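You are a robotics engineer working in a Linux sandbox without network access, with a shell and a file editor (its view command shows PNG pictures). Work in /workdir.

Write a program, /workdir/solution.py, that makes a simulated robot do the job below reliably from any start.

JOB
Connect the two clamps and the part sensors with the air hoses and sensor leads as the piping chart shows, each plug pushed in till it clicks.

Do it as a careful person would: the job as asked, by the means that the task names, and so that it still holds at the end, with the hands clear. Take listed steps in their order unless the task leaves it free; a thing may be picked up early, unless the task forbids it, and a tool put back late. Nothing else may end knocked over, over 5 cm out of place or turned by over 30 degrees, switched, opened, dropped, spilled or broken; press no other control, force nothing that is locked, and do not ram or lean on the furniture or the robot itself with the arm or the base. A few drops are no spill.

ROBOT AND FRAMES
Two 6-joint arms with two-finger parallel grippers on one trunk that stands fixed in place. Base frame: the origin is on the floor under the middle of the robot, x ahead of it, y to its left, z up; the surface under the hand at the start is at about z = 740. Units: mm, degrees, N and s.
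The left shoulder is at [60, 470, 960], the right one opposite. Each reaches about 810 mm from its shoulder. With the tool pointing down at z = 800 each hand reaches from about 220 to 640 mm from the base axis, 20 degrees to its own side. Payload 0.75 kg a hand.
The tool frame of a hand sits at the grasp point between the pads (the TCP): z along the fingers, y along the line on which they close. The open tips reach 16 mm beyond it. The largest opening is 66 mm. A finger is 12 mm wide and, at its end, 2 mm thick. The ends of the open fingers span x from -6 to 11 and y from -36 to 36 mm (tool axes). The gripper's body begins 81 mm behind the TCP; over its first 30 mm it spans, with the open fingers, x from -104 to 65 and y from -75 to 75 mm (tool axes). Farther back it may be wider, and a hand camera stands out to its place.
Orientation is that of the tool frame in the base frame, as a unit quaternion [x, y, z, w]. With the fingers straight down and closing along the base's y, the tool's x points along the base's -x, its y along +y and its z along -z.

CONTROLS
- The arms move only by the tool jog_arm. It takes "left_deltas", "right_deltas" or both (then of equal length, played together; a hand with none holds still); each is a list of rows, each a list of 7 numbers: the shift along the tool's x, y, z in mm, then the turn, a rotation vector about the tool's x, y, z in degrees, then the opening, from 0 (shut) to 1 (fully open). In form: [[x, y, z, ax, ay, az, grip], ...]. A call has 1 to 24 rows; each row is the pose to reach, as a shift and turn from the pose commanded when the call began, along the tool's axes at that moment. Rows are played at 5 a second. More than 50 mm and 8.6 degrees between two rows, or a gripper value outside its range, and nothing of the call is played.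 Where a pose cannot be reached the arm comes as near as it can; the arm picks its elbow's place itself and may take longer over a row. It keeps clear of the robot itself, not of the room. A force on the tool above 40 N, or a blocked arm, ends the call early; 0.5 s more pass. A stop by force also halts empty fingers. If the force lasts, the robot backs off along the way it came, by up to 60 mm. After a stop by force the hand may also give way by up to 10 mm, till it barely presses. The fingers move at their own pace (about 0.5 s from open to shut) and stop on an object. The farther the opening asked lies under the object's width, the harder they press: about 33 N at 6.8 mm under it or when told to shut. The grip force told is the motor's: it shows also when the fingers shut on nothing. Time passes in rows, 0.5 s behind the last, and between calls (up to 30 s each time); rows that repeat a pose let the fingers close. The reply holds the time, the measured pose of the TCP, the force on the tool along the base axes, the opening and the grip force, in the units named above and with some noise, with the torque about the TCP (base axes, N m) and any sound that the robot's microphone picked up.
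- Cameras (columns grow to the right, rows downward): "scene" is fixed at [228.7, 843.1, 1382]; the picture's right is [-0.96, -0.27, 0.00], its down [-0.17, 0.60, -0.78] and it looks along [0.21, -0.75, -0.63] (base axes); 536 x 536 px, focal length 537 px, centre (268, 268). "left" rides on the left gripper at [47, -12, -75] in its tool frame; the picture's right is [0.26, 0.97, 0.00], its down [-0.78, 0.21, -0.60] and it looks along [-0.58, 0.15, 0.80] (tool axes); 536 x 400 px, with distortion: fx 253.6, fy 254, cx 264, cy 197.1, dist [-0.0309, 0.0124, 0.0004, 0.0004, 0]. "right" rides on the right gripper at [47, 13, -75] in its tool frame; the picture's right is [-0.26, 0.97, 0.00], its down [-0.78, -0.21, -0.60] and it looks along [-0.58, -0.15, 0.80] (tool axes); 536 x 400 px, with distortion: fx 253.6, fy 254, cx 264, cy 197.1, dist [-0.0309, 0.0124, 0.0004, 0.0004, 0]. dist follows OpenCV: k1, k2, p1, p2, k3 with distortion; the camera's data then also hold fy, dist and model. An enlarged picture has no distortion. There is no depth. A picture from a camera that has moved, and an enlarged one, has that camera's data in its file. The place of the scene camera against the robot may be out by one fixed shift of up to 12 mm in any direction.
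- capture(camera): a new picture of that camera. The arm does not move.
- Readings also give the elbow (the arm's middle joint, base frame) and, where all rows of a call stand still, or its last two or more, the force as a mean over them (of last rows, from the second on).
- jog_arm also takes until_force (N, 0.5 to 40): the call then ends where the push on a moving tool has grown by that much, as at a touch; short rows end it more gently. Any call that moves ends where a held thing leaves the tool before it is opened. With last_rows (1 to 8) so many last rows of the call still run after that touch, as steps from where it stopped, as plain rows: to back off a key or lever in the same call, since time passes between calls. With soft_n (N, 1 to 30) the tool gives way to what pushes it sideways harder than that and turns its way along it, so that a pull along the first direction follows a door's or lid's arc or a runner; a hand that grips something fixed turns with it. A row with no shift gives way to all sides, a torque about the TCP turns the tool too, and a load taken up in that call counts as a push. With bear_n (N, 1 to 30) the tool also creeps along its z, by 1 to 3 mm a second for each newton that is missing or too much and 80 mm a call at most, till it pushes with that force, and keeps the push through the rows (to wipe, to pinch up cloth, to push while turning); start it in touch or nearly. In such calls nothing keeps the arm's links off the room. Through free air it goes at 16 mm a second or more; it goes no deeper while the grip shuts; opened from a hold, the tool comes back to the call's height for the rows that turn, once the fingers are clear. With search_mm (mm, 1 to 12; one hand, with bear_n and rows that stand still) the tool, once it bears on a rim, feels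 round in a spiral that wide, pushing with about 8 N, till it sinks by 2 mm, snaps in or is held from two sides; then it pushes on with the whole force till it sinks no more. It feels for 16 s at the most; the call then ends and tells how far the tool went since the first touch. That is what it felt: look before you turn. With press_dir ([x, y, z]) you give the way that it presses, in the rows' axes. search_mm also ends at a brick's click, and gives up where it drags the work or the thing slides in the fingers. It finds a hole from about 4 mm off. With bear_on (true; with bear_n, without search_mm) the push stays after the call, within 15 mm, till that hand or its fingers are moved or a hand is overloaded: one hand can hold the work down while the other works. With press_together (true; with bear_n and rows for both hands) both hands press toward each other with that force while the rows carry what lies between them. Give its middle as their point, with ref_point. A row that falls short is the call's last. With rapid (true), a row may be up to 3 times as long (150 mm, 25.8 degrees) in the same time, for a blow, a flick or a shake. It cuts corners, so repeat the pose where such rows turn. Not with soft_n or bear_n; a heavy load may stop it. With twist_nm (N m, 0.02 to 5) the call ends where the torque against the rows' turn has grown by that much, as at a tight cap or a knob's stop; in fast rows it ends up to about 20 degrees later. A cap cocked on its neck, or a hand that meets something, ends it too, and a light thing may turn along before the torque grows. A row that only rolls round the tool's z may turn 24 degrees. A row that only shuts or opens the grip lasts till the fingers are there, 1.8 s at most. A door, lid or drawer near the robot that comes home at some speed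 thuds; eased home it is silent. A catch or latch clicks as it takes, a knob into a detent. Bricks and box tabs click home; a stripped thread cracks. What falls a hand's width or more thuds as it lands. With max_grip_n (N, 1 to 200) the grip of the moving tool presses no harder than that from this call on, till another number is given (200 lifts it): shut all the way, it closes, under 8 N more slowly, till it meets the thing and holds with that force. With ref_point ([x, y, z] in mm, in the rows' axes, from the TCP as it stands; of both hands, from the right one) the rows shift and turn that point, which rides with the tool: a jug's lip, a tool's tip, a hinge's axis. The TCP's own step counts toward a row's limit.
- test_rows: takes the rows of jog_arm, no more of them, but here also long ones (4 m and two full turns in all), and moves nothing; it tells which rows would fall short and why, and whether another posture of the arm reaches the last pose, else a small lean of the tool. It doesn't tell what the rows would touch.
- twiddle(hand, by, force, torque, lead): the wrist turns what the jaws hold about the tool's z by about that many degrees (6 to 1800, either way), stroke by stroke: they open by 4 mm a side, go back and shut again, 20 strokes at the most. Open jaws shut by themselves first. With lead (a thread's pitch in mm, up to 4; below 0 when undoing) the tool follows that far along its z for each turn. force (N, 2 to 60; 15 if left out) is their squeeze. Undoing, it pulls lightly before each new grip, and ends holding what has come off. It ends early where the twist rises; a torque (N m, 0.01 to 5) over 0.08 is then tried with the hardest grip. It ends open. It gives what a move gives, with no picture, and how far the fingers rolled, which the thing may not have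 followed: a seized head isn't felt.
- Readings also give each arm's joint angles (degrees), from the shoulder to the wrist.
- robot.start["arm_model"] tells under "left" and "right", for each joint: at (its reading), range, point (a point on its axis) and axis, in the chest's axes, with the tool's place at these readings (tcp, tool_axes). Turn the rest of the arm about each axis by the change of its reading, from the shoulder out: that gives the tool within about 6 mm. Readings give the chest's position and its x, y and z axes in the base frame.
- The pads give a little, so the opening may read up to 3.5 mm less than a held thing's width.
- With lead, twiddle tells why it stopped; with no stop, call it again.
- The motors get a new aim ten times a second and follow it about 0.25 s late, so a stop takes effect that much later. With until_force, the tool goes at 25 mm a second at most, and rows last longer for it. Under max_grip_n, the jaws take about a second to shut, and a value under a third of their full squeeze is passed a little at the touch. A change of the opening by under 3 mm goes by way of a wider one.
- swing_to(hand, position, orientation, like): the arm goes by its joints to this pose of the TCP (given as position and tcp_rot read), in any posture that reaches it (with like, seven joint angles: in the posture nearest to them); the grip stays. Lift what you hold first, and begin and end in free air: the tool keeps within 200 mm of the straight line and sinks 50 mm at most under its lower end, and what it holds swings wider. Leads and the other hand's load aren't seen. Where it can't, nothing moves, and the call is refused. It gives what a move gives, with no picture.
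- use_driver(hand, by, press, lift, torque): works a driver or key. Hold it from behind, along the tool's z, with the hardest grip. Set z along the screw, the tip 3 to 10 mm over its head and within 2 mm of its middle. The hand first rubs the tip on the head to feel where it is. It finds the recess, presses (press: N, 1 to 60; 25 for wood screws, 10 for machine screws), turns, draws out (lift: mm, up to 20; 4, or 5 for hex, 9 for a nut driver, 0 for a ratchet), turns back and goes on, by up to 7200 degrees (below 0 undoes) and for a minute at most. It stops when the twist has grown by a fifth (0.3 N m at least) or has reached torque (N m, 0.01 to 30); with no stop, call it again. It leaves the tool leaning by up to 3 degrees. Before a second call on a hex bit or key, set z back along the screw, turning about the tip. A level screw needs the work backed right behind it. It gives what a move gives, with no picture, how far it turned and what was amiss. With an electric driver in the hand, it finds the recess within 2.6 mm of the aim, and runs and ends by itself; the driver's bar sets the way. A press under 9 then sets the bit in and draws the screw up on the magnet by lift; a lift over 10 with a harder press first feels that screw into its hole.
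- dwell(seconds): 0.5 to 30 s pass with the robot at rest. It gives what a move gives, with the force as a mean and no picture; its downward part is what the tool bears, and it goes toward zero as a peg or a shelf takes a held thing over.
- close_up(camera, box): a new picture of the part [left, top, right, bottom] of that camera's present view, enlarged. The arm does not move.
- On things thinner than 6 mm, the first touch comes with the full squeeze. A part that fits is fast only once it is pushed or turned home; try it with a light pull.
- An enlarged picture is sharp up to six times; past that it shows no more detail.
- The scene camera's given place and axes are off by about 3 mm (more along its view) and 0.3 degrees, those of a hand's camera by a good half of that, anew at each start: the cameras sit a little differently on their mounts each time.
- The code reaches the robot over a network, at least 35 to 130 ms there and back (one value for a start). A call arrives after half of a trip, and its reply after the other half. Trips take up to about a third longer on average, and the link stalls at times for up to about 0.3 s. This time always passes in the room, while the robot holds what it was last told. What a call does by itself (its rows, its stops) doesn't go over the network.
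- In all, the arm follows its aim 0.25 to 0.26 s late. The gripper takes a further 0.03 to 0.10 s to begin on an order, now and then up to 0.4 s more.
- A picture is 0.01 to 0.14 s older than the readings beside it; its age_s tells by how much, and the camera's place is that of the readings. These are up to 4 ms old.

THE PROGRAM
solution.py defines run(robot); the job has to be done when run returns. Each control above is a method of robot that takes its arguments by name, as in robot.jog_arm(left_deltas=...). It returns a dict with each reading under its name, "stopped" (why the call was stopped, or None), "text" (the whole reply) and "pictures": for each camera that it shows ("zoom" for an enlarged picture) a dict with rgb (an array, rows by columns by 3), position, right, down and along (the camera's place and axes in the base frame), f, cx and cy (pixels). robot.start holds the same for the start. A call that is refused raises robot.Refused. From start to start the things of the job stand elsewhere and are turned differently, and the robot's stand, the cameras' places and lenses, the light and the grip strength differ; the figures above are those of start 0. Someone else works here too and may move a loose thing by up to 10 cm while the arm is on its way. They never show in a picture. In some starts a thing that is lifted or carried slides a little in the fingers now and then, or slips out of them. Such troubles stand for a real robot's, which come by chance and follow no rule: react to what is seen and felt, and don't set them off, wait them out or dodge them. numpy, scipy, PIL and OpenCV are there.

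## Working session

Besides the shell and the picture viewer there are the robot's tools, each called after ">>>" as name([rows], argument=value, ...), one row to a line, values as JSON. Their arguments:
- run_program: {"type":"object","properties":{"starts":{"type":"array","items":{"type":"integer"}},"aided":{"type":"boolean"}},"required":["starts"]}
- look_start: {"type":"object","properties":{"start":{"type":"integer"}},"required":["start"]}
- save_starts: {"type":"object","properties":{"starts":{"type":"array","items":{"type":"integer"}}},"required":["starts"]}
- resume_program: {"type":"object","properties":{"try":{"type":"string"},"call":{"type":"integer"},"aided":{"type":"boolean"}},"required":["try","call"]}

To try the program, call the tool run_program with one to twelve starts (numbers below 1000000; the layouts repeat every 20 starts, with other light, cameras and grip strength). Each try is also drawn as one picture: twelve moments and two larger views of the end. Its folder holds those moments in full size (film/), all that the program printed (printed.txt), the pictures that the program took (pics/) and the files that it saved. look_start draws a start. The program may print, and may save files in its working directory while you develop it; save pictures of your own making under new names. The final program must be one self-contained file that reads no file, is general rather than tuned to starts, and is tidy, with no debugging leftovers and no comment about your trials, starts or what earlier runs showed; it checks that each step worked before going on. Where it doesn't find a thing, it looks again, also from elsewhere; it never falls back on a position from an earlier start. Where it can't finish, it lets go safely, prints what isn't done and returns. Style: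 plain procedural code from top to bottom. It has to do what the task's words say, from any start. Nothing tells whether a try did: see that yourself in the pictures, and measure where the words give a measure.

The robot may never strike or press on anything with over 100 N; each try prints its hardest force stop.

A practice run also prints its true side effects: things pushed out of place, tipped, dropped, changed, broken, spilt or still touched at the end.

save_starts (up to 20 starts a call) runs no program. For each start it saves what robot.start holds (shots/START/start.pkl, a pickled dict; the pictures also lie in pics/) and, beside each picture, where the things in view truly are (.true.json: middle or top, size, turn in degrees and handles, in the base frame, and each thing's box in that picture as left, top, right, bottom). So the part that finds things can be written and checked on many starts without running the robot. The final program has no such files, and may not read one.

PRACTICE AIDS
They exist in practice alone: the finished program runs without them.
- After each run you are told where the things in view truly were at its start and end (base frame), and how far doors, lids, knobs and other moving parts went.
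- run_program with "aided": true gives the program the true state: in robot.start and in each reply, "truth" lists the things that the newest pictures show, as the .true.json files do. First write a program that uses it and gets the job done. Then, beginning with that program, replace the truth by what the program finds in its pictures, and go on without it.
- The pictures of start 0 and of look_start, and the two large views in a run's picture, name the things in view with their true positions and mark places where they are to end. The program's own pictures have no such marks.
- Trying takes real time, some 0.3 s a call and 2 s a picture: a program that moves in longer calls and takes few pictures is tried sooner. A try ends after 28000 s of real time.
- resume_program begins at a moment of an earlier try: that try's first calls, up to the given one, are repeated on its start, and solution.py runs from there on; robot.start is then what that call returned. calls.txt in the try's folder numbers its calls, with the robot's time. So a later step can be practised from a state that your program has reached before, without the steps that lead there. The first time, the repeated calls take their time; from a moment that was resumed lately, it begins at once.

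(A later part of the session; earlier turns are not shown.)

```bash
cd /workdir; cat dev/src/55_shapes.py dev/src/60_plugs.py
```

```text
# ---------------------------------------------------------------- plugs and sockets seen from near by

STEM = {"yellow": 10.0, "blue": 14.0, "black": 14.0}
NUT_END, BODY_END, BOOT_END = 10.0, 28.0, 36.0  # behind the plug's shoulder


def solid_edges(sides, rings, roll=0.0):
    """Edges of a round or six-sided part with these rings (height, radius), the top one first.

    A row holds a point on an edge, the edge's direction, the normals of its two faces, and 1 if it is sharp.
    """
    spokes = turn((roll + np.arange(sides + 1) * 2 * np.pi / sides)[:, None] * Z) @ X
    corners = np.array([spokes * radius + height * Z for height, radius in rings])
    flanks = unit(np.cross(np.diff(corners, axis=0)[:, 1:], np.diff(corners[1:], axis=1)))
    faces = [[Z] * sides, *flanks, [-Z] * sides]
    rows = []
    for ring, side in np.ndindex(len(rings), sides):
        edges = [(corners[ring, side + 1], faces[ring][side], 1)]
        if ring + 1 < len(rings):
            edges.append((corners[ring + 1, side], faces[ring + 1][side - 1], sides == 6))
        for end, face, sharp in edges:
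            way = end - corners[ring, side]
            count = int(length(way) / (1.4 if sides == 6 else 0.7) + 0.3)
            rows += [np.r_[corners[ring, side] + way * (k + 0.5) / count, unit(way), faces[ring + 1][side], face, sharp]
                     for k in range(count)]
    return np.array(rows)


def plug_edges(colour):
    """A plug's edges. Its frame has the origin at the shoulder and z towards the tip."""
    stem, (round_radius, radius) = STEM[colour], (4.9, 8.82) if colour == "yellow" else (4.0, 9.0)
    tip = solid_edges(40, [(stem, round_radius - 1.15), (stem - 1.2, round_radius), (0, round_radius)])
    grip = solid_edges(6, [(0, radius - 0.95), (-0.85, radius), (0.85 - NUT_END, radius), (-NUT_END, radius - 0.95),
                           (-0.85 - NUT_END, radius), (0.85 - BODY_END, radius), (-BODY_END, radius - 0.95)])
    boot = solid_edges(40, [(-BODY_END, 5.05), (-BOOT_END, 3.65)])
    return np.vstack([tip[tip[:, 2] > 2.5], grip, boot[boot[:, 2] < -BODY_END - 1.5]])


def socket_edges(name):
    """The edges of a socket's collar, hole and label, about the middle of its mouth."""
    lead = SOCKET_COLOUR[name] == "yellow"
    radius, half = 10.42 if lead else 10.5, 11 if len(name) == 1 else 17
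    collar = solid_edges(48 if lead else 6, [(0, radius - 0.95), (-1, radius), (-7, radius)], np.radians(15))
    marks = [(spoke * (5.4 if lead else 4.4), np.cross(Z, spoke)) for spoke in turn(np.arange(32)[:, None] * np.pi / 16 * Z) @ X]
    for sign in (-1, 1):
        marks += [((6 * sign - 18, half * share, -6.9), Y) for share in np.linspace(-0.92, 0.92, 20)]
        marks += [((6 * share - 18, half * sign, -6.9), X) for share in np.linspace(-0.85, 0.85, 14)]
    return np.vstack([collar, [np.r_[point, way, Z, Z, 1] for point, way in marks]])


PLUG_EDGES = {colour: plug_edges(colour) for colour in STEM}


def facing(edges, placed):
    """Those edges of a part, placed so in the camera's frame, that face the camera."""
    ways = inverse(placed)[:3, 3] - edges[:, :3]
    one, other = (ways * edges[:, 6:9]).sum(1) > 0, (ways * edges[:, 9:12]).sum(1) > 0
    return edges[np.where(edges[:, 12] > 0, one | other, one ^ other)]


def edge_spots(view, edges, placed):
    return edge_normals(view, apply(placed, edges[:, :3]), edges[:, 3:6] @ placed[:3, :3].T)


def track_part(view, image, edges, placed, spread, reaches=(8, 6, 4, 3, 2, 2)):
    """Fits a part's pose in the camera's frame to the picture's edges; gives it and the share of edges that fit."""
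    first, prior = placed, np.diag(np.array(spread) ** -2.0)
    for reach in reaches:
        shown = facing(edges, placed)
        spots, normals = edge_spots(view, shown, placed)
        offsets = np.arange(-reach - 2, reach + 3)
        profiles = sample(image, spots[:, None] + offsets[:, None] * normals[:, None])
        strength = length(profiles[:, 2:] - profiles[:, :-2]) / (profiles.mean((1, 2))[:, None] + 30)
        misses, found = best_peaks(strength, offsets[1:-1], reach, 0.07, 0.3)
        free = sample(view.free, spots) > 0.9
        pulls = edge_rates(view, apply(placed, shown[:, :3]), normals)[:, 3:] @ placed[:3, :3]
        rates = np.c_[np.cross(shown[:, :3], pulls), pulls]
        step, _ = robust_step(rates, misses, 0.3 * found * free, reach, prior, twist(inverse(first) @ placed))
        placed = placed @ untwist(step)
    fitting = found & free & (np.abs(misses - rates @ step) < 0.7)
    return placed, fitting.sum() / max(free.sum(), 0.6 * len(free))


def find_part(view, edges, guesses, span, spread, tries=6):
    """Seeks a part within so many mm of any of the guessed poses. Gives the fits (pose, share), the best first."""
    image, soft = blur(view.rgb, 0.7), blur(view.rgb, 2.0)
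    slopes = [cv2.Sobel(soft, -1, *order, scale=0.5) / (soft.mean(2, keepdims=True) + 30) for order in ((1, 0), (0, 1))]
    tensor = np.dstack([(a * b).sum(2) * view.free for a, b in ((slopes[0],) * 2, slopes, (slopes[1],) * 2)])
    starts = []
    for placed in inverse(view.pose) @ guesses:
        shown = facing(edges, placed)
        spots, normals = edge_spots(view, shown[::len(shown) // 100 + 1], placed)
        scale = view.focal[0] / max(placed[2, 3], 50)
        count = int(span * scale / 3)
        shifts = 3 * np.mgrid[-count:count + 1, -count:count + 1].reshape(2, -1).T
        values = sample(tensor, spots[:, None] + shifts)
        across_edge = (values * (normals[:, [0, 0, 1]] * normals[:, [0, 1, 1]] * [1, 2, 1])[:, None]).sum(2).clip(0)
        along_edge = (values[..., 0] + values[..., 2] - across_edge).clip(0)
        score = np.clip(np.sqrt(across_edge) - 2 * np.sqrt(along_edge), 0, 0.3).mean(0)
        for _ in range(2):
            at = score.argmax()
            starts.append((score[at], shifted(placed, np.r_[shifts[at] / scale, 0])))
            score = score * (length(shifts - shifts[at]) > 7)
    fits = [track_part(view, image, edges, start, spread) for _, start in sorted(starts, key=lambda s: -s[0])[:tries]]
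    return [(view.pose @ placed, share) for placed, share in sorted(fits, key=lambda fit: -fit[1])]


def plug_frame(point, axis):
    upper, _ = across(axis)
    return pose(np.stack([upper, np.cross(axis, upper), axis], -1), point)


def swung(frame, axes, angles):
    """A plug's pose turned about the middle of its body: by each combination of the angles about these axes."""
    middle = apply(frame, -GRIP_BACK * Z)
    turns = np.eye(3)
    for axis, degrees in zip(axes, angles):
        turns = (turn(np.radians(degrees)[:, None] * axis)[:, None] @ turns).reshape(-1, 3, 3)
    return pose(turns, middle - turns @ middle) @ frame


def see_held(view, held):
    """Measures anew how the plug sits in the fingers; tells whether it shows there."""
    arm, edges, spread = view.arm, PLUG_EDGES[held.colour], (0.15, 0.15, 0.2, 3, 3, 3)
    frame = arm.tool @ held.frame
    placed, share = track_part(view, blur(view.rgb, 0.7), edges, inverse(view.pose) @ frame, spread, (4, 3, 2, 2))
    fits = [(view.pose @ placed, share)]
    if share < max(0.9 * held.share, 0.5) or length(fits[0][0][:3, 3] - frame[:3, 3]) > 0.8:
        guesses = swung(frame, (frame[:3, 2], arm.tool[:3, 1]), ((-20, 0, 20), np.arange(-32, 33, 8)))
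        fits += find_part(view, edges, guesses, 7, spread, 8)
    frame, held.share = max(fits, key=lambda fit: fit[1])
    if held.share > 0.3:
        held.frame = inverse(arm.tool) @ frame
    return held.share > 0.3


def see_socket(cell, view, name, guess, span, held):
    """Where the socket's mouth is, going by the arm's readings, or None if it does not show."""
    frame = view.arm.tool @ held.frame
    edges = PLUG_EDGES[held.colour][:, :3]
    for part in (edges[edges[:, 2] > 0], edges[edges[:, 2] <= 0]):
        fill_hull(view.free, view, apply(frame, part * (1.15, 1.15, 1.04)), 0)
    guesses = pose(cell.plate[:3, :3], guess + np.array([[-0.5], [0], [0.5]]) * span * unit(guess - view.pose[:3, 3]))
    found, view.share = find_part(view, socket_edges(name), guesses, span, (0.008, 0.008, 0.008, 3, 3, 3))[0]
    return found[:3, 3] if view.share > 0.35 else None

# ---------------------------------------------------------------- finding plugs and following their lines

BRASS, STEEL = 3, 4
PARTS = {"yellow": [0, STEEL, 2], "blue": [1, BRASS, STEEL], "black": [2, BRASS, STEEL]}  # body, nut, stem
LINE_LENGTH = {"yellow": 315.0, "blue": 305.0, "black": 305.0}
# Tests for a plug: places along it, places to the side, height towards the camera, part, whether it shows, weight.
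PLUG_TESTS = [
    ((-13, -19, -25), (-5, 0, 5), 6, 0, True, 1.0), ((-14, -24), (-13, 13), 0, 0, False, 0.6),
    ((-7, -3), (-5, 0, 5), 6, 1, True, 0.6), ((-5,), (-13, 13), 0, 1, False, 0.15),
    ((4.5, 8), (0,), 3, 2, True, 0.4), ((-6, -3), (-4, 4), 6, 0, False, 0.5),
    ((-34, -40, -46), (0,), 1, 0, True, 0.5), ((-42,), (-9, 9), 0, 0, False, 0.3),
]
STAGES = (9, 15, 21)
BENDS = np.array([(size * np.cos(angle), size * np.sin(angle)) for size, count in ((0, 1), (0.12, 6), (0.28, 8), (0.55, 10))
                  for angle in np.arange(count) * 2 * np.pi / count])


def ramp(values, low, high):
    return np.clip((values - low) / (high - low), 0, 1)


def disc(radius):
    return cv2.getStructuringElement(cv2.MORPH_ELLIPSE, (2 * radius + 1,) * 2)


def materials(view):
    """How much each pixel looks yellow, blue, black, like brass and like steel."""
    if not hasattr(view, "materials"):
        red, _, blue = cv2.split(blur(view.rgb * view.arm.gains.astype(np.float32), 0.6))
        bright, cool = np.maximum(red, blue), (blue - red) / (blue + red + 20)
        table = max(median(bright[(np.abs(cool + 0.13) < 0.06) & (view.free > 0) & (bright > 80)]), 100)
        black = ramp(bright / table, 0.68, 0.42) * ramp(np.abs(cool), 0.4, 0.22)
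        view.materials = np.dstack([
            ramp(cool, -0.22, -0.42) * ramp(bright / table, 0.45, 0.7), ramp(cool, 0.12, 0.3), black,
            ramp(cool, -0.18, -0.3), ramp(cool, -0.11, -0.04) * ramp(cool, 0.3, 0.2) * (1 - black)])
    return view.materials


def plug_likeness(view, colour, middles, axes):
    """How much the picture looks like a plug with its body's middle and its axis there, and how well it would show."""
    image = np.dstack([materials(view)[..., PARTS[colour]], view.free])
    ways = view.pose[:3, 3] - middles
    sides = np.cross(axes, unit(ways))
    frames = np.stack([axes, unit(sides), np.cross(unit(sides), axes)], -2)
    likeness, shown = 1.0, np.minimum(1, length(sides) / 0.72) ** 2.5 * np.minimum(1, 380 / length(ways))
    for along, beside, out, part, present, weight in PLUG_TESTS:
        places = np.array([(a + GRIP_BACK, b, out) for a in along for b in beside])
        values = sample(image, project(view, middles[..., None, :] + places @ frames)).mean(-2)
        share = values[..., part] if present else 1 - values[..., part]
        likeness = likeness * (0.08 + 0.92 * (share * values[..., 3] + 0.5 * (1 - values[..., 3]))) ** weight
        shown = shown * values[..., 3] ** (3 * weight)
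    return likeness, shown


def plug_score(cell, views, colour, middles, axes):
    """How well such plugs agree with all the views. It takes more views to believe in one that is off the table."""
    likeness, shown = np.moveaxis([plug_likeness(view, colour, middles, axes) for view in views], 1, 0)
    lowest = np.minimum(middles[..., 2] + (GRIP_BACK + 8) * axes[..., 2] - 5, middles[..., 2] - 8) - cell.place[2]
    gap = np.minimum(lowest, free_space(cell, middles) - 8)
    prior = np.interp(gap, (-13, -1), (0.3, 1)) * np.interp(axes[..., 2], (-1, 0, 1), (0.85, 1, 0.7))
    return (likeness * shown).sum(0) / (shown.sum(0) + np.interp(lowest, (3, 14), (0.15, 0.7))) * prior


def plug_seeds(view, colour):
    """Rays through the blobs that could be bodies of plugs."""
    body, nut = (materials(view)[..., part] for part in PARTS[colour][:2])
    blobs = (blur(body, 4) - blur(body, 10)) * cv2.dilate(blur(nut * (1 - body), 1.5), disc(16)) * view.free
    rows, columns = np.nonzero((blobs == cv2.dilate(blobs, disc(4))) & (blobs > 0.07))
    best = np.argsort(-blobs[rows, columns])[:40]
    return rays(view, np.c_[columns, rows][best].astype(float))


def distinct(points, scores, distance):
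    """Indices of the best-scoring points that lie so far from all better ones."""
    kept = []
    for index in np.argsort(-scores):
        if all(length(points[index] - points[other]) > distance for other in kept):
            kept.append(index)
    return kept


def new_plug(colour, point, axis, score, socket=None):
    """A plug: point is its shoulder, and the axis runs towards its tip."""
    return SimpleNamespace(colour=colour, point=point, axis=axis, score=score, socket=socket, mate=None, sure=False)


def own_sights(views, colour, middle, axis, others):
    """The sight lines along which a plug shows there that is none of the others."""
    sights = []
    for view in views:
        likeness, shown = plug_likeness(view, colour, middle, axis)
        sight = unit(middle - view.pose[:3, 3])
        apart = [length(np.cross(other.point - GRIP_BACK * other.axis - middle, sight)) for other in others]
        if likeness > 0.2 and shown > 0.25 and min(apart, default=99) > 12:
            sights.append(sight)
    return np.array(sights)


def find_plugs(cell, views, colour):
    """The loose plugs of a colour that the views show; those that show from two places are sure."""
    headings, tilts = np.radians(np.mgrid[0:360:15, 0:61:30].reshape(2, -1))
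    ways = np.c_[np.cos(headings) * np.cos(tilts), np.sin(headings) * np.cos(tilts), -np.sin(tilts)]
    heights = cell.place[2] + np.array([8, 16, 24, 32, 43, 55, 68, 82, 100, 125])
    seeds = []
    for view in views:
        for ray in plug_seeds(view, colour):
            middles = view.pose[:3, 3] + ray * ((heights - view.pose[2, 3]) / min(ray[2], -0.2))[:, None]
            likeness, shown = plug_likeness(view, colour, middles[1] + 0 * ways, ways)
            tried = np.argsort(-likeness * shown)[:8]
            if likeness[tried[0]] > 0.1:
                options = np.concatenate(np.broadcast_arrays(middles[:, None], ways[tried]), -1).reshape(-1, 6)
                scores = plug_score(cell, views, colour, options[:, :3], options[:, 3:])
                seeds.append(np.r_[options[scores.argmax()], scores.max()])
    if not seeds:
        return []
    seeds = np.array(seeds)
    best = seeds[distinct(seeds[:, :3], seeds[:, 6], 5)[:24], :6]
    noise = np.random.default_rng(0).normal(size=(8, 120, 6)) * [3, 3, 5, 0.2, 0.2, 0.3]
    noise[:, 0] = 0
    for shake, size in zip(noise, (1, 1, 0.7, 0.7, 0.5, 0.4, 0.3, 0.2)):
        options = best[:, None] + size * shake
        options[..., 3:] = unit(options[..., 3:])
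        scores = plug_score(cell, views, colour, options[..., :3], options[..., 3:])
        best = np.take_along_axis(options, np.argsort(-scores)[:, :5, None], 1).mean(1)
    scores, plugs = scores.max(1), []
    for index in np.argsort(-scores)[:(scores > 0.25).sum()]:
        middle, axis = best[index, :3], unit(best[index, 3:])
        sights = own_sights(views, colour, middle, axis, plugs)
        seated = [length(middle - socket_point(cell, name) - GRIP_BACK * Z) for name in cell.seated]
        if len(sights) and min(seated, default=99) > 16:
            plugs.append(new_plug(colour, middle + GRIP_BACK * axis, axis, scores[index]))
            plugs[-1].sure = length(np.cross(sights[:, None], sights)).max() > 0.2
    return plugs


def line_maps(cell, view, colour):
    """For each pixel: how much it speaks for a line of that colour (-1 to 1), and whether it is free.

    The want of a line counts for less where a block may hide it.
    """
    own = materials(view)[..., PARTS[colour][0]]
    broad = cv2.morphologyEx(own, cv2.MORPH_OPEN, disc(9))
    thin = blur(cv2.dilate(own - broad, disc(1)), 1.3)
    least = 0.6 * np.delete(materials(view)[..., :3], PARTS[colour][0], 2).max(2) - 1
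    for x0, x1, y0, y1, top in BLOCKS[1:-1]:
        for side in (1, -1):
            corners = np.array([(x, side * y, z) for x in (x0, x1) for y in (y0, y1) for z in (7, top)])
            fill_hull(least, view, apply(cell.plate, corners), -0.4)
    return np.dstack([np.maximum(2 * thin - 1 + broad, least) * view.free, view.free])


def trace(cell, views, maps, plug):
    """Follows a line from a plug in thirty steps.

    Gives, for each count of steps, the courses that it may have taken, their last directions and their scores.
    """
    step, stages = LINE_LENGTH[plug.colour] / 30, {}
    courses, ways, scores = (plug.point - BOOT_END * plug.axis)[None, None], -plug.axis[None], np.zeros(1)
    for count in range(1, 31):
        ways = unit(ways[:, None] + BENDS @ np.stack(across(ways), 1)).reshape(-1, 3)
        points = np.repeat(courses[:, -1], len(BENDS), 0) + step * ways
        both = np.array([points, points - step / 2 * ways])
        votes, seen = sum(sample(image, project(view, both)).mean(0) for view, image in zip(views, maps)).T
        scores = (scores[:, None] - 1.1 * length(BENDS) ** 1.5).ravel() + votes / np.maximum(seen, 1.6)
        height = points[:, 2] - cell.place[2]
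        scores -= 0.3 * np.maximum(0, -height) + 0.01 * np.maximum(0, height - 150)
        order = np.argsort(-scores)
        _, first = np.unique((points[order] // 4) @ [1e6, 1e3, 1], return_index=True)
        kept = order[np.sort(first)[:400 if count <= max(STAGES) else 150]]
        courses = np.concatenate([courses[kept // len(BENDS)], points[kept, None]], 1)
        stages[count] = courses, ways, scores = courses, ways[kept], scores[kept]
    return stages


def join(one, other):
    """The best line between two traced plugs: its course, and its score less twice the shortfall against their own."""
    offers = []
    for count in STAGES:
        (courses, ways, scores), (far_courses, far_ways, far_scores) = one.trace[count], other.trace[30 - count]
        gaps, kinks = cdist(courses[:, -1], far_courses[:, -1], "sqeuclidean"), cdist(ways, -far_ways, "sqeuclidean")
        sums = scores[:, None] + far_scores - gaps / 15 ** 2 - 2 * kinks
        near, far = np.unravel_index(sums.argmax(), sums.shape)
        offers.append((np.vstack([courses[near], far_courses[far, -2::-1]]), 3 * sums.max() - 2 * (scores[0] + far_scores[0])))
    return max(offers, key=lambda offer: offer[1])


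def half_plugged(cell, colour):
    """The sockets that hold a line of this colour whose other end is loose."""
    return [one for _, own, *pair in CHART for one, other in (pair, pair[::-1])
            if own == colour and one in cell.seated and other not in cell.seated]


def find_lines(cell, views, colour, least):
    """The ends of this colour's open lines: loose plugs that show so well at least, and those in sockets.

    Each gets its line's course, a worth for how well that shows and, as its mate, the plug at the other end if found.
    """
    ends = [plug for plug in find_plugs(cell, views, colour) if plug.score > least][:10]
    ends += [new_plug(colour, socket_point(cell, name), -Z, 1.0, name) for name in half_plugged(cell, colour)]
    maps = [line_maps(cell, view, colour) for view in views]
    for end in ends:
        end.trace = trace(cell, views, maps, end)
        end.course, end.worth = end.trace[30][0][0], end.trace[15][2][0]
    lines = [(*join(one, other), one, other) for k, one in enumerate(ends) for other in ends[:k]
             if length(one.point - other.point) < LINE_LENGTH[colour] + 2 * BOOT_END + 15]
    for course, worth, one, other in sorted(lines, key=lambda line: -line[1] - 20 * line[2].score * line[3].score):
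        if worth > 11 and one.mate is None and other.mate is None:
            one.mate, one.course, other.mate, other.course = other, course, one, course[::-1]
            one.worth = other.worth = worth
    return ends


def see_plug(view, plug):
    """The exact pose of a plug in a picture from near by, or None."""
    ray, level = unit(plug.point - view.pose[:3, 3]), unit(np.cross(plug.axis, plug.point - view.pose[:3, 3]))
    for span, swings, tilts, depths in ((12, (-8, 0, 8), (0,), [0]), (18, (-18, -9, 0, 9, 18), (-20, 0, 20), [0]),
                                        (18, (-14, 0, 14), (-45, -35, 35, 45), [0]), (18, (-12, 0, 12), (-25, 0, 25), [-22, 22])):
        guesses = np.vstack([swung(plug_frame(plug.point + depth * ray, plug.axis), (plug.axis, ray, level),
                                   ((0, 20, 40), swings, tilts)) for depth in depths])
        offers = []
        for frame, share in find_part(view, PLUG_EDGES[plug.colour], guesses, span, (0.2, 0.2, 0.2, 5, 5, 5), 8):
            likeness, _ = plug_likeness(view, plug.colour, apply(frame, -GRIP_BACK * Z), frame[:3, 2])
            aside = length(np.cross(frame[:3, 3] - plug.point, ray))
            if share > 0.38 and likeness > 0.2:
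                offers.append((share * likeness ** 0.3 * np.exp(-(aside / 25) ** 2), frame))
        if offers:
            return max(offers, key=lambda offer: offer[0])[1]
    return None


def room_beside(view, frame, sideways):
    """How far from a plug's axis the next line or plug begins, on the nearer side."""
    offsets = np.arange(11.0, 23)
    along = apply(frame, np.arange(-26, -7, 3)[:, None] * Z) - 3 * Z
    places = along[:, None] + (np.array([[1], [-1]]) * offsets)[:, None, :, None] * sideways
    spots = project(view, places)
    clutter = (sample(materials(view)[..., :4].max(2) * view.free, spots)).mean(1).max(0)
    return offsets[clutter > 0.4].min(initial=23)
```

```bash
cd /workdir; cat dev/src/70_handle.py
```

```text
# ---------------------------------------------------------------- taking a plug and pushing it in

GRIP_POINT = np.array([3.0, 0.0, 10.0])  # where the fingers hold a plug's body, in the tool's frame
GRIP_BACK = 17.0  # how far that place lies behind the plug's shoulder
PICK_OPENING, RELEASE_OPENING = 32.0, 27.0
STAND_OFF, HOVER = 45.0, 13.0
HEADINGS = np.arange(-60, 61, 10)
SWAYS = np.radians([(0, 0, 0)] * 3 + [(0, 2, 3), (0, -2, -3), (2, 0, 3), (-2, 0, -3)])
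TOO_COSTLY = 30.0


def grip_pose(point, axis, side, lean):
    """The tool holding a plug at that point. It comes from that side, at the angle lean to the plug's axis."""
    cos, sin = np.cos(np.radians(lean))[..., None], np.sin(np.radians(lean))[..., None]
    forth, front = cos * axis - sin * side, sin * axis + cos * side
    rotation = np.stack([front, np.cross(forth, front), forth], -1)
    return pose(rotation, point - rotation @ GRIP_POINT)


def backed_off(tool, distance):
    return shifted(tool, -distance * tool[..., :3, 2])


def posture_cost(q, room):
    """Grows near the joints' limits and near a straight wrist."""
    return (np.where(room < 1.5, 1e3, np.maximum(0, 12 - room) / 8) + np.maximum(0, 0.5 - np.abs(q[..., 4])) * 6)


def nearness_cost(gap):
    return np.maximum(0, 8 - gap) * 0.15 + np.maximum(0, 2 - gap) * 1.5


def seat_options(cell, arm, point, axis, socket):
    """Tool poses that seat a plug held so, one for each heading and bend of the wrist: pose, posture and cost."""
    forth = unit(Z - axis * axis[2])
    upright = grip_pose(np.zeros(3), -Z, -turn((np.radians(HEADINGS) + cell.place[3])[:, None] * Z) @ X, np.array(90.0))
    tools = shifted(upright, socket_point(cell, socket) - upright[:, :3, 3]) @ inverse(
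        pose(np.stack([axis, np.cross(forth, axis), forth], 1), point))
    cost = nearness_cost(clearance(cell, tools, RELEASE_OPENING)) + (HEADINGS / 30) ** 2
    options = []
    for branch in (1, -1):
        q, room = backward(arm, np.array([tools, shifted(tools, 30 * Z)]), branch)
        options.append((tools, q[0], cost + posture_cost(q, room).max(0)))
    return [np.concatenate(column) for column in zip(*options)]


def plan_grip(cell, plug, socket, only=None):
    """The best way to take a plug so that it can be seated in that socket, if any: arm, lean, side, posture and cost."""
    upper, level = across(plug.axis)
    rolls = np.radians(np.r_[-30:31:6, 45:316:15])
    sides = np.cos(rolls)[:, None] * upper + np.sin(rolls)[:, None] * level
    best = SimpleNamespace(cost=np.inf)
    for lean in (50.0, 56.0, 62.0, 68.0, 73.0):
        tools = grip_pose(plug.point - GRIP_BACK * plug.axis, plug.axis, sides, np.array(lean))
        both = np.array([tools, backed_off(tools, STAND_OFF)])
        gap = np.minimum(clearance(cell, tools, PICK_OPENING), clearance(cell, both[1], FULL_OPENING) - 5)
        cost = nearness_cost(gap) + abs(lean - 58) / 25
        cost += 12 * tools[:, 2, 1] ** 2 + 4 * np.maximum(0, tools[:, 2, 2] + 0.5)
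        axis = np.array([np.sin(np.radians(lean)), 0, np.cos(np.radians(lean))])
        for arm in [only] if only else cell.arms.values():
            seats = seat_options(cell, arm, GRIP_POINT + GRIP_BACK * axis, axis, socket) if socket else None
            for branch in (1, -1):
                q, room = backward(arm, both, branch)
                total = cost + posture_cost(q, room).max(0) + (1.5 if only else 0.1) * joint_travel(arm.true_q, q[1])
                if seats:
                    total += (seats[2] + 0.4 * joint_travel(q[0][:, None], seats[1])).min(1)
                at = total.argmin()
                if total[at] < best.cost:
                    best = SimpleNamespace(cost=total[at], arm=arm, lean=lean, side=sides[at], q=q[1, at], tool=tools[at])
    return best


def socket_view(cell, arm):
    middle = 264 + SIDES[arm.name] * 8
    return take_view(cell, arm, [middle - 120, 0, middle + 120, 177])


def fitted(cell, grip, frame):
    """The tool pose that gives this grip on a plug with that pose."""
    axis = frame[:3, 2]
    tool = grip_pose(apply(frame, -GRIP_BACK * Z), axis, unit(grip.side - axis * (grip.side @ axis)), np.array(grip.lean))
    return shifted(tool, max(0.0, cell.place[2] + 5 - apply(tool, GRIP_POINT)[2]) * Z)


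def approach(cell, plug, grip, socket):
    """Brings the open hand up to a plug and looks at it from there. Gives the grip, the plug's pose and the picture."""
    arm = grip.arm
    make_way(cell, arm)
    arm.opening = FULL_OPENING
    travel(cell, arm, grip.q)
    for _ in range(3):
        view = close_view(cell, arm, plug.point - 10 * plug.axis, 90)
        frame = see_plug(view, plug)
        if frame is None:
            raise Trouble(f"the {plug.colour} plug does not show where it was seen")
        tool = fitted(cell, grip, frame)
        if (length(frame[:3, 3] - plug.point) < 14 and frame[:3, 2] @ plug.axis > np.cos(np.radians(14))
                and backward(arm, tool, np.sign(grip.q[4]))[1] > 1 and clearance(cell, tool, PICK_OPENING) > -1):
            break
        plug = new_plug(plug.colour, frame[:3, 3], frame[:3, 2], plug.score)
        grip = plan_grip(cell, plug, socket, arm)
        if grip.cost > TOO_COSTLY:
            raise Trouble(f"the {plug.colour} plug is out of reach")
        if np.abs(grip.q - arm.true_q).max() < 0.6:
            drive(cell, arm, [grip.q], 20)
        else:
            travel(cell, arm, grip.q)
    return grip, frame, view


def take(cell, plug, grip, socket):
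    """Picks a plug up and checks how it sits in the fingers."""
    grip, frame, view = approach(cell, plug, grip, socket)
    arm, tool = grip.arm, fitted(cell, grip, frame)
    arm.opening = float(np.clip(2 * room_beside(view, frame, tool[:3, 1]) - 8, 23, PICK_OPENING))
    nudge(cell, arm, backed_off(tool, 18))
    nudge(cell, arm, tool, 8, False)
    held = SimpleNamespace(colour=plug.colour, frame=inverse(arm.tool) @ frame, share=1.0, source=arm.true_q)
    held.frame[1, 3] = 0
    set_opening(cell, arm, 0.0)
    if not 12.5 < arm.width < 19.5:
        raise Trouble(f"the fingers closed to {arm.width} mm, not on the plug alone")
    arm.held = held
    nudge(cell, arm, shifted(arm.tool, 40 * Z), 15)
    if not see_held(socket_view(cell, arm), held):
        raise Trouble("the plug does not show in the fingers")
    return arm


def hanging(arm, before, point, direction, lean, leeway):
    """A posture that holds a plug about at the point, in that direction and with that lean.

    Where the arm needs it, the plug is up to so many degrees more upright; its line then arches farther and hangs less.
    """
    extra, short = np.mgrid[0:leeway + 1:5.0, 0:271:30].reshape(2, -1)
    points = point + (1.7 * extra - short)[:, None] * direction - 1.5 * extra[:, None] * Z * (leeway > 30)
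    q, room = map(np.concatenate, zip(*[backward(arm, grip_pose(points, direction, Z, lean + extra), way) for way in (1, -1)]))
    cost = 3 * posture_cost(q, room) + np.tile(extra / 25 + short / 30, 2) + joint_travel(before, q)
    if cost.min() > TOO_COSTLY:
        raise Trouble("the line cannot be laid out from this hold")
    return q[cost.argmin()]


def pull_free(cell, arm, spot):
    """Lifts the held line till it hangs clear of all others, and trails it down again with its far end at the spot."""
    held, to_plate = arm.held, inverse(cell.plate)
    origin, axis = apply(to_plate @ arm.tool, GRIP_POINT), unit((to_plate @ arm.tool @ held.frame)[:3, 2] * [1, 1, 0])
    way, spot = np.copysign(1, axis[1]) * Y, apply(to_plate, spot)
    over = np.clip(origin - 170 * axis, (LANES[0], -900, 0), (LANES[-1] - 15, 900, 0))
    level = np.degrees(np.arccos(held.frame[2, 2]))
    postures = [arm.true_q]
    for point, height, direction, lean, leeway in (
            (origin - 30 * axis, origin[2] + 110, axis, level, 30), (over, 375, way, level - 15, 80),
            (spot + 100 * way, 375, way, level - 15, 80), (spot + 270 * way, 230, way, level - 10, 60),
            (spot + 350 * way, 55, way, level, 30), (spot + 358 * way, 9, way, level, 0)):
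        point = apply(cell.plate, np.r_[point[:2], height])
        postures.append(hanging(arm, postures[-1], point, cell.plate[:3, :3] @ direction, lean, leeway))
    drive(cell, arm, postures[1:-1], 22)
    held.source = postures[-1]


def ferry(cell, arm, goal):
    """Postures that take a held plug over to the goal, as low as is safe, for its line is short."""
    for height in (850, 875, 900, 930):
        up, over = raised(arm, arm.true_q, height), raised(arm, goal, height)
        if clearance(cell, forward(arm, joint_path(arm, up, over, 20)), 16).min() > 12:
            break
    return [up, over, goal]


def in_front(cell, arm, q, rise, depth):
    """The posture that has the tool higher by so much, and drawn back till it is so far in front of the plate's middle."""
    tool = forward(arm, q)
    back = max(0.0, apply(inverse(cell.plate), tool[:3, 3])[0] + depth)
    return polish(arm, q, shifted(tool, rise * Z - back * cell.plate[:3, 0]))


def carry(cell, arm, socket):
    """Lifts the plug, turns it upright and brings it to its socket from the front."""
    held = arm.held
    tools, q, cost = seat_options(cell, arm, held.frame[:3, 3], held.frame[:3, 2], socket)
    at = (cost + 0.4 * joint_travel(arm.true_q, q)).argmin()
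    if cost[at] > TOO_COSTLY:
        raise Trouble("the socket is out of reach for this hold")
    hover = polish(arm, q[at], shifted(tools[at], (STEM[held.colour] + HOVER) * Z))
    drive(cell, arm, ferry(cell, arm, in_front(cell, arm, hover, 25, 113)) + [hover], 22)


def tip_of(arm):
    return apply(arm.tool @ arm.held.frame, STEM[arm.held.colour] * Z)


def tip_offset(arm):
    """The way from the held plug's tip to the middle of the socket's mouth: to the side, and how deep the tip is in."""
    offset = arm.held.mouth - tip_of(arm)
    return offset[:2], offset[2]


def upright(arm, height, sway=np.zeros(3)):
    """The tool pose nearest to the present one that has the plug upright with its tip so high over the socket."""
    held = arm.held
    axis = (arm.tool @ held.frame)[:3, 2]
    rotation = turn(sway) @ turn(unit(np.cross(axis, -Z)) * np.arccos(np.clip(-axis[2], -1, 1))) @ arm.tool[:3, :3]
    return pose(rotation, held.mouth + height * Z - rotation @ apply(held.frame, STEM[held.colour] * Z))


def inch(cell, arm, height):
    """Brings the plug upright over the socket. Turning a joint back is inexact, so it is avoided if that will do."""
    _, points, axes = chain(arm, arm.true_q)
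    tip, axis = tip_of(arm), (arm.tool @ arm.held.frame)[:3, 2]
    sweeps = np.cross(axes, tip - points)
    weights = np.array([1, 1, 0.5, 18, 18, 6])
    rates, miss = np.c_[sweeps, axes] * weights, np.r_[arm.held.mouth + height * Z - tip, np.cross(axis, -Z)] * weights
    offers = []
    for used in np.ndindex((2,) * 6):
        active = rates * np.array(used)[:, None]
        change = np.linalg.solve(active @ active.T + 30 * np.eye(6), active @ miss)
        doubt = length(sweeps) * used * np.where(change * arm.sides > 0, 0.0004, 0.0015)
        offers.append((((miss - change @ rates) ** 2).sum() + (doubt ** 2).sum(), change))
    change = min(offers, key=lambda offer: offer[0])[1]
    follow(cell, arm, (arm.q + change)[None], 100, tip_offset(arm)[1] < -1)


def bear(cell, arm, depth, force, sway):
    """Takes the plug along the socket's axis towards that depth. The soft joints are led on so as to add the force."""
    change = polish(arm, arm.true_q, upright(arm, -depth, sway)) - arm.true_q
    _, points, axes = chain(arm, arm.true_q)
    middle, half = slack(arm, arm.q)
    lead = middle + half * np.clip(change / 0.002, -1, 1) + GIVE * (np.cross(axes, tip_of(arm) - points) @ force)
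    order = arm.q + change + lead
    play(cell, arm, np.linspace(known_order(cell, arm), order, 4)[[1, 2, 3, 3]])


def ease_off(cell, arm):
    play(cell, arm, np.linspace(known_order(cell, arm), arm.q + slack(arm, arm.q)[0], 4)[1:])


def look_at_socket(cell, arm, socket, span):
    """Measures the held plug and the socket's mouth in one picture; tells whether both show."""
    view = socket_view(cell, arm)
    shows = see_held(view, arm.held)
    mouth = see_socket(cell, view, socket, arm.held.mouth, span, arm.held)
    if mouth is not None:
        arm.held.mouth = mouth
    return shows and mouth is not None


def enter(cell, arm, socket):
    """Sets the plug's tip into the socket by sight, sliding it over the rim if it lands there; tells if it went in."""
    shows = look_at_socket(cell, arm, socket, 8)
    if arm.held.frame[2, 2] < np.cos(np.radians(82)):
        raise Trouble("the plug has turned too far in the fingers")
    nudge(cell, arm, upright(arm, 8), 8)
    inch(cell, arm, 5)
    look_at_socket(cell, arm, socket, 4 if shows else 8)
    for height in (3, 2, 1.5, 1.5):
        inch(cell, arm, height)
        aside, depth = tip_offset(arm)
        if depth < -9:
            raise Trouble(f"something is in the way at {socket}")
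        if depth > -0.3 or depth > -3 and length(aside) < 0.7:
            break
    for slide, sway in zip((0, 1.5, 3, 3), SWAYS[2:]):
        bear(cell, arm, 5, np.r_[slide * unit(tip_offset(arm)[0]), -1.5], sway * (tip_offset(arm)[1] > 1.2))
        if tip_offset(arm)[1] > 2.5:
            return True
        if not slide:
            look_at_socket(cell, arm, socket, 3)
    return tip_offset(arm)[1] > 1.5


def push_home(cell, arm):
    """Pushes the plug in till it clicks, harder step by step, steering against drift and rocking it if it sticks."""
    sideways, stem, cell.sounds = np.zeros(2), STEM[arm.held.colour], cell.sounds.replace("snap", "")
    for force, sway in zip((4, 10, 15, 15, 18, 21, 24), SWAYS):
        aside, depth = tip_offset(arm)
        sideways = np.clip(sideways + 0.8 * aside, -6, 6)
        try:
            bear(cell, arm, max(stem - 4, depth) + 3, np.r_[sideways, -force], sway)
        except Trouble:
            if arm.held is None:
                raise
            break
        if "snap" in cell.sounds or force > 4 and not 2.5 < tip_offset(arm)[1] < stem + 5:
            break
    return "snap" in cell.sounds


def insert(cell, arm, socket):
    """Gets the held plug from above the socket into it."""
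    arm.held.mouth = socket_point(cell, socket)
    for _ in range(4):
        clicked = enter(cell, arm, socket) and push_home(cell, arm)
        if clicked:
            cell.seated.append(socket)
            arm.held = None
        ease_off(cell, arm)
        if clicked:
            return
        nudge(cell, arm, shifted(arm.tool, (tip_offset(arm)[1] + HOVER + 2) * Z), 8, False)
    raise Trouble("the plug does not click in")


def over_plate(cell, arm):
    x, y, z = apply(inverse(cell.plate), arm.tool[:3, 3])
    return abs(x) < 85 and abs(y) < 310 and z > 55


def let_go(cell, arm):
    """Opens the fingers and backs out; from the plate, to the front."""
    arm.held = None
    set_opening(cell, arm, max(RELEASE_OPENING, arm.width + 6) if arm.width < 50 else FULL_OPENING)
    back = polish(arm, arm.true_q, backed_off(arm.tool, 45))
    drive(cell, arm, [back, in_front(cell, arm, back, 15, 125)] if over_plate(cell, arm) else [back], 20)


def put_back(cell, arm):
    """Lays a held plug down where it was taken."""
    if arm.held is not None and arm.width > 8:
        source = raised(arm, arm.held.source, forward(arm, arm.held.source)[2, 3] + 6)
        if length(arm.tool[:3, 3] - forward(arm, source)[:3, 3]) > 60:
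            if over_plate(cell, arm):
                drive(cell, arm, [in_front(cell, arm, arm.true_q, *way) for way in ((20, -100), (35, 113))], 22)
            drive(cell, arm, ferry(cell, arm, raised(arm, source, forward(arm, source)[2, 3] + 25)), 22)
        drive(cell, arm, [source], 12, False)
```

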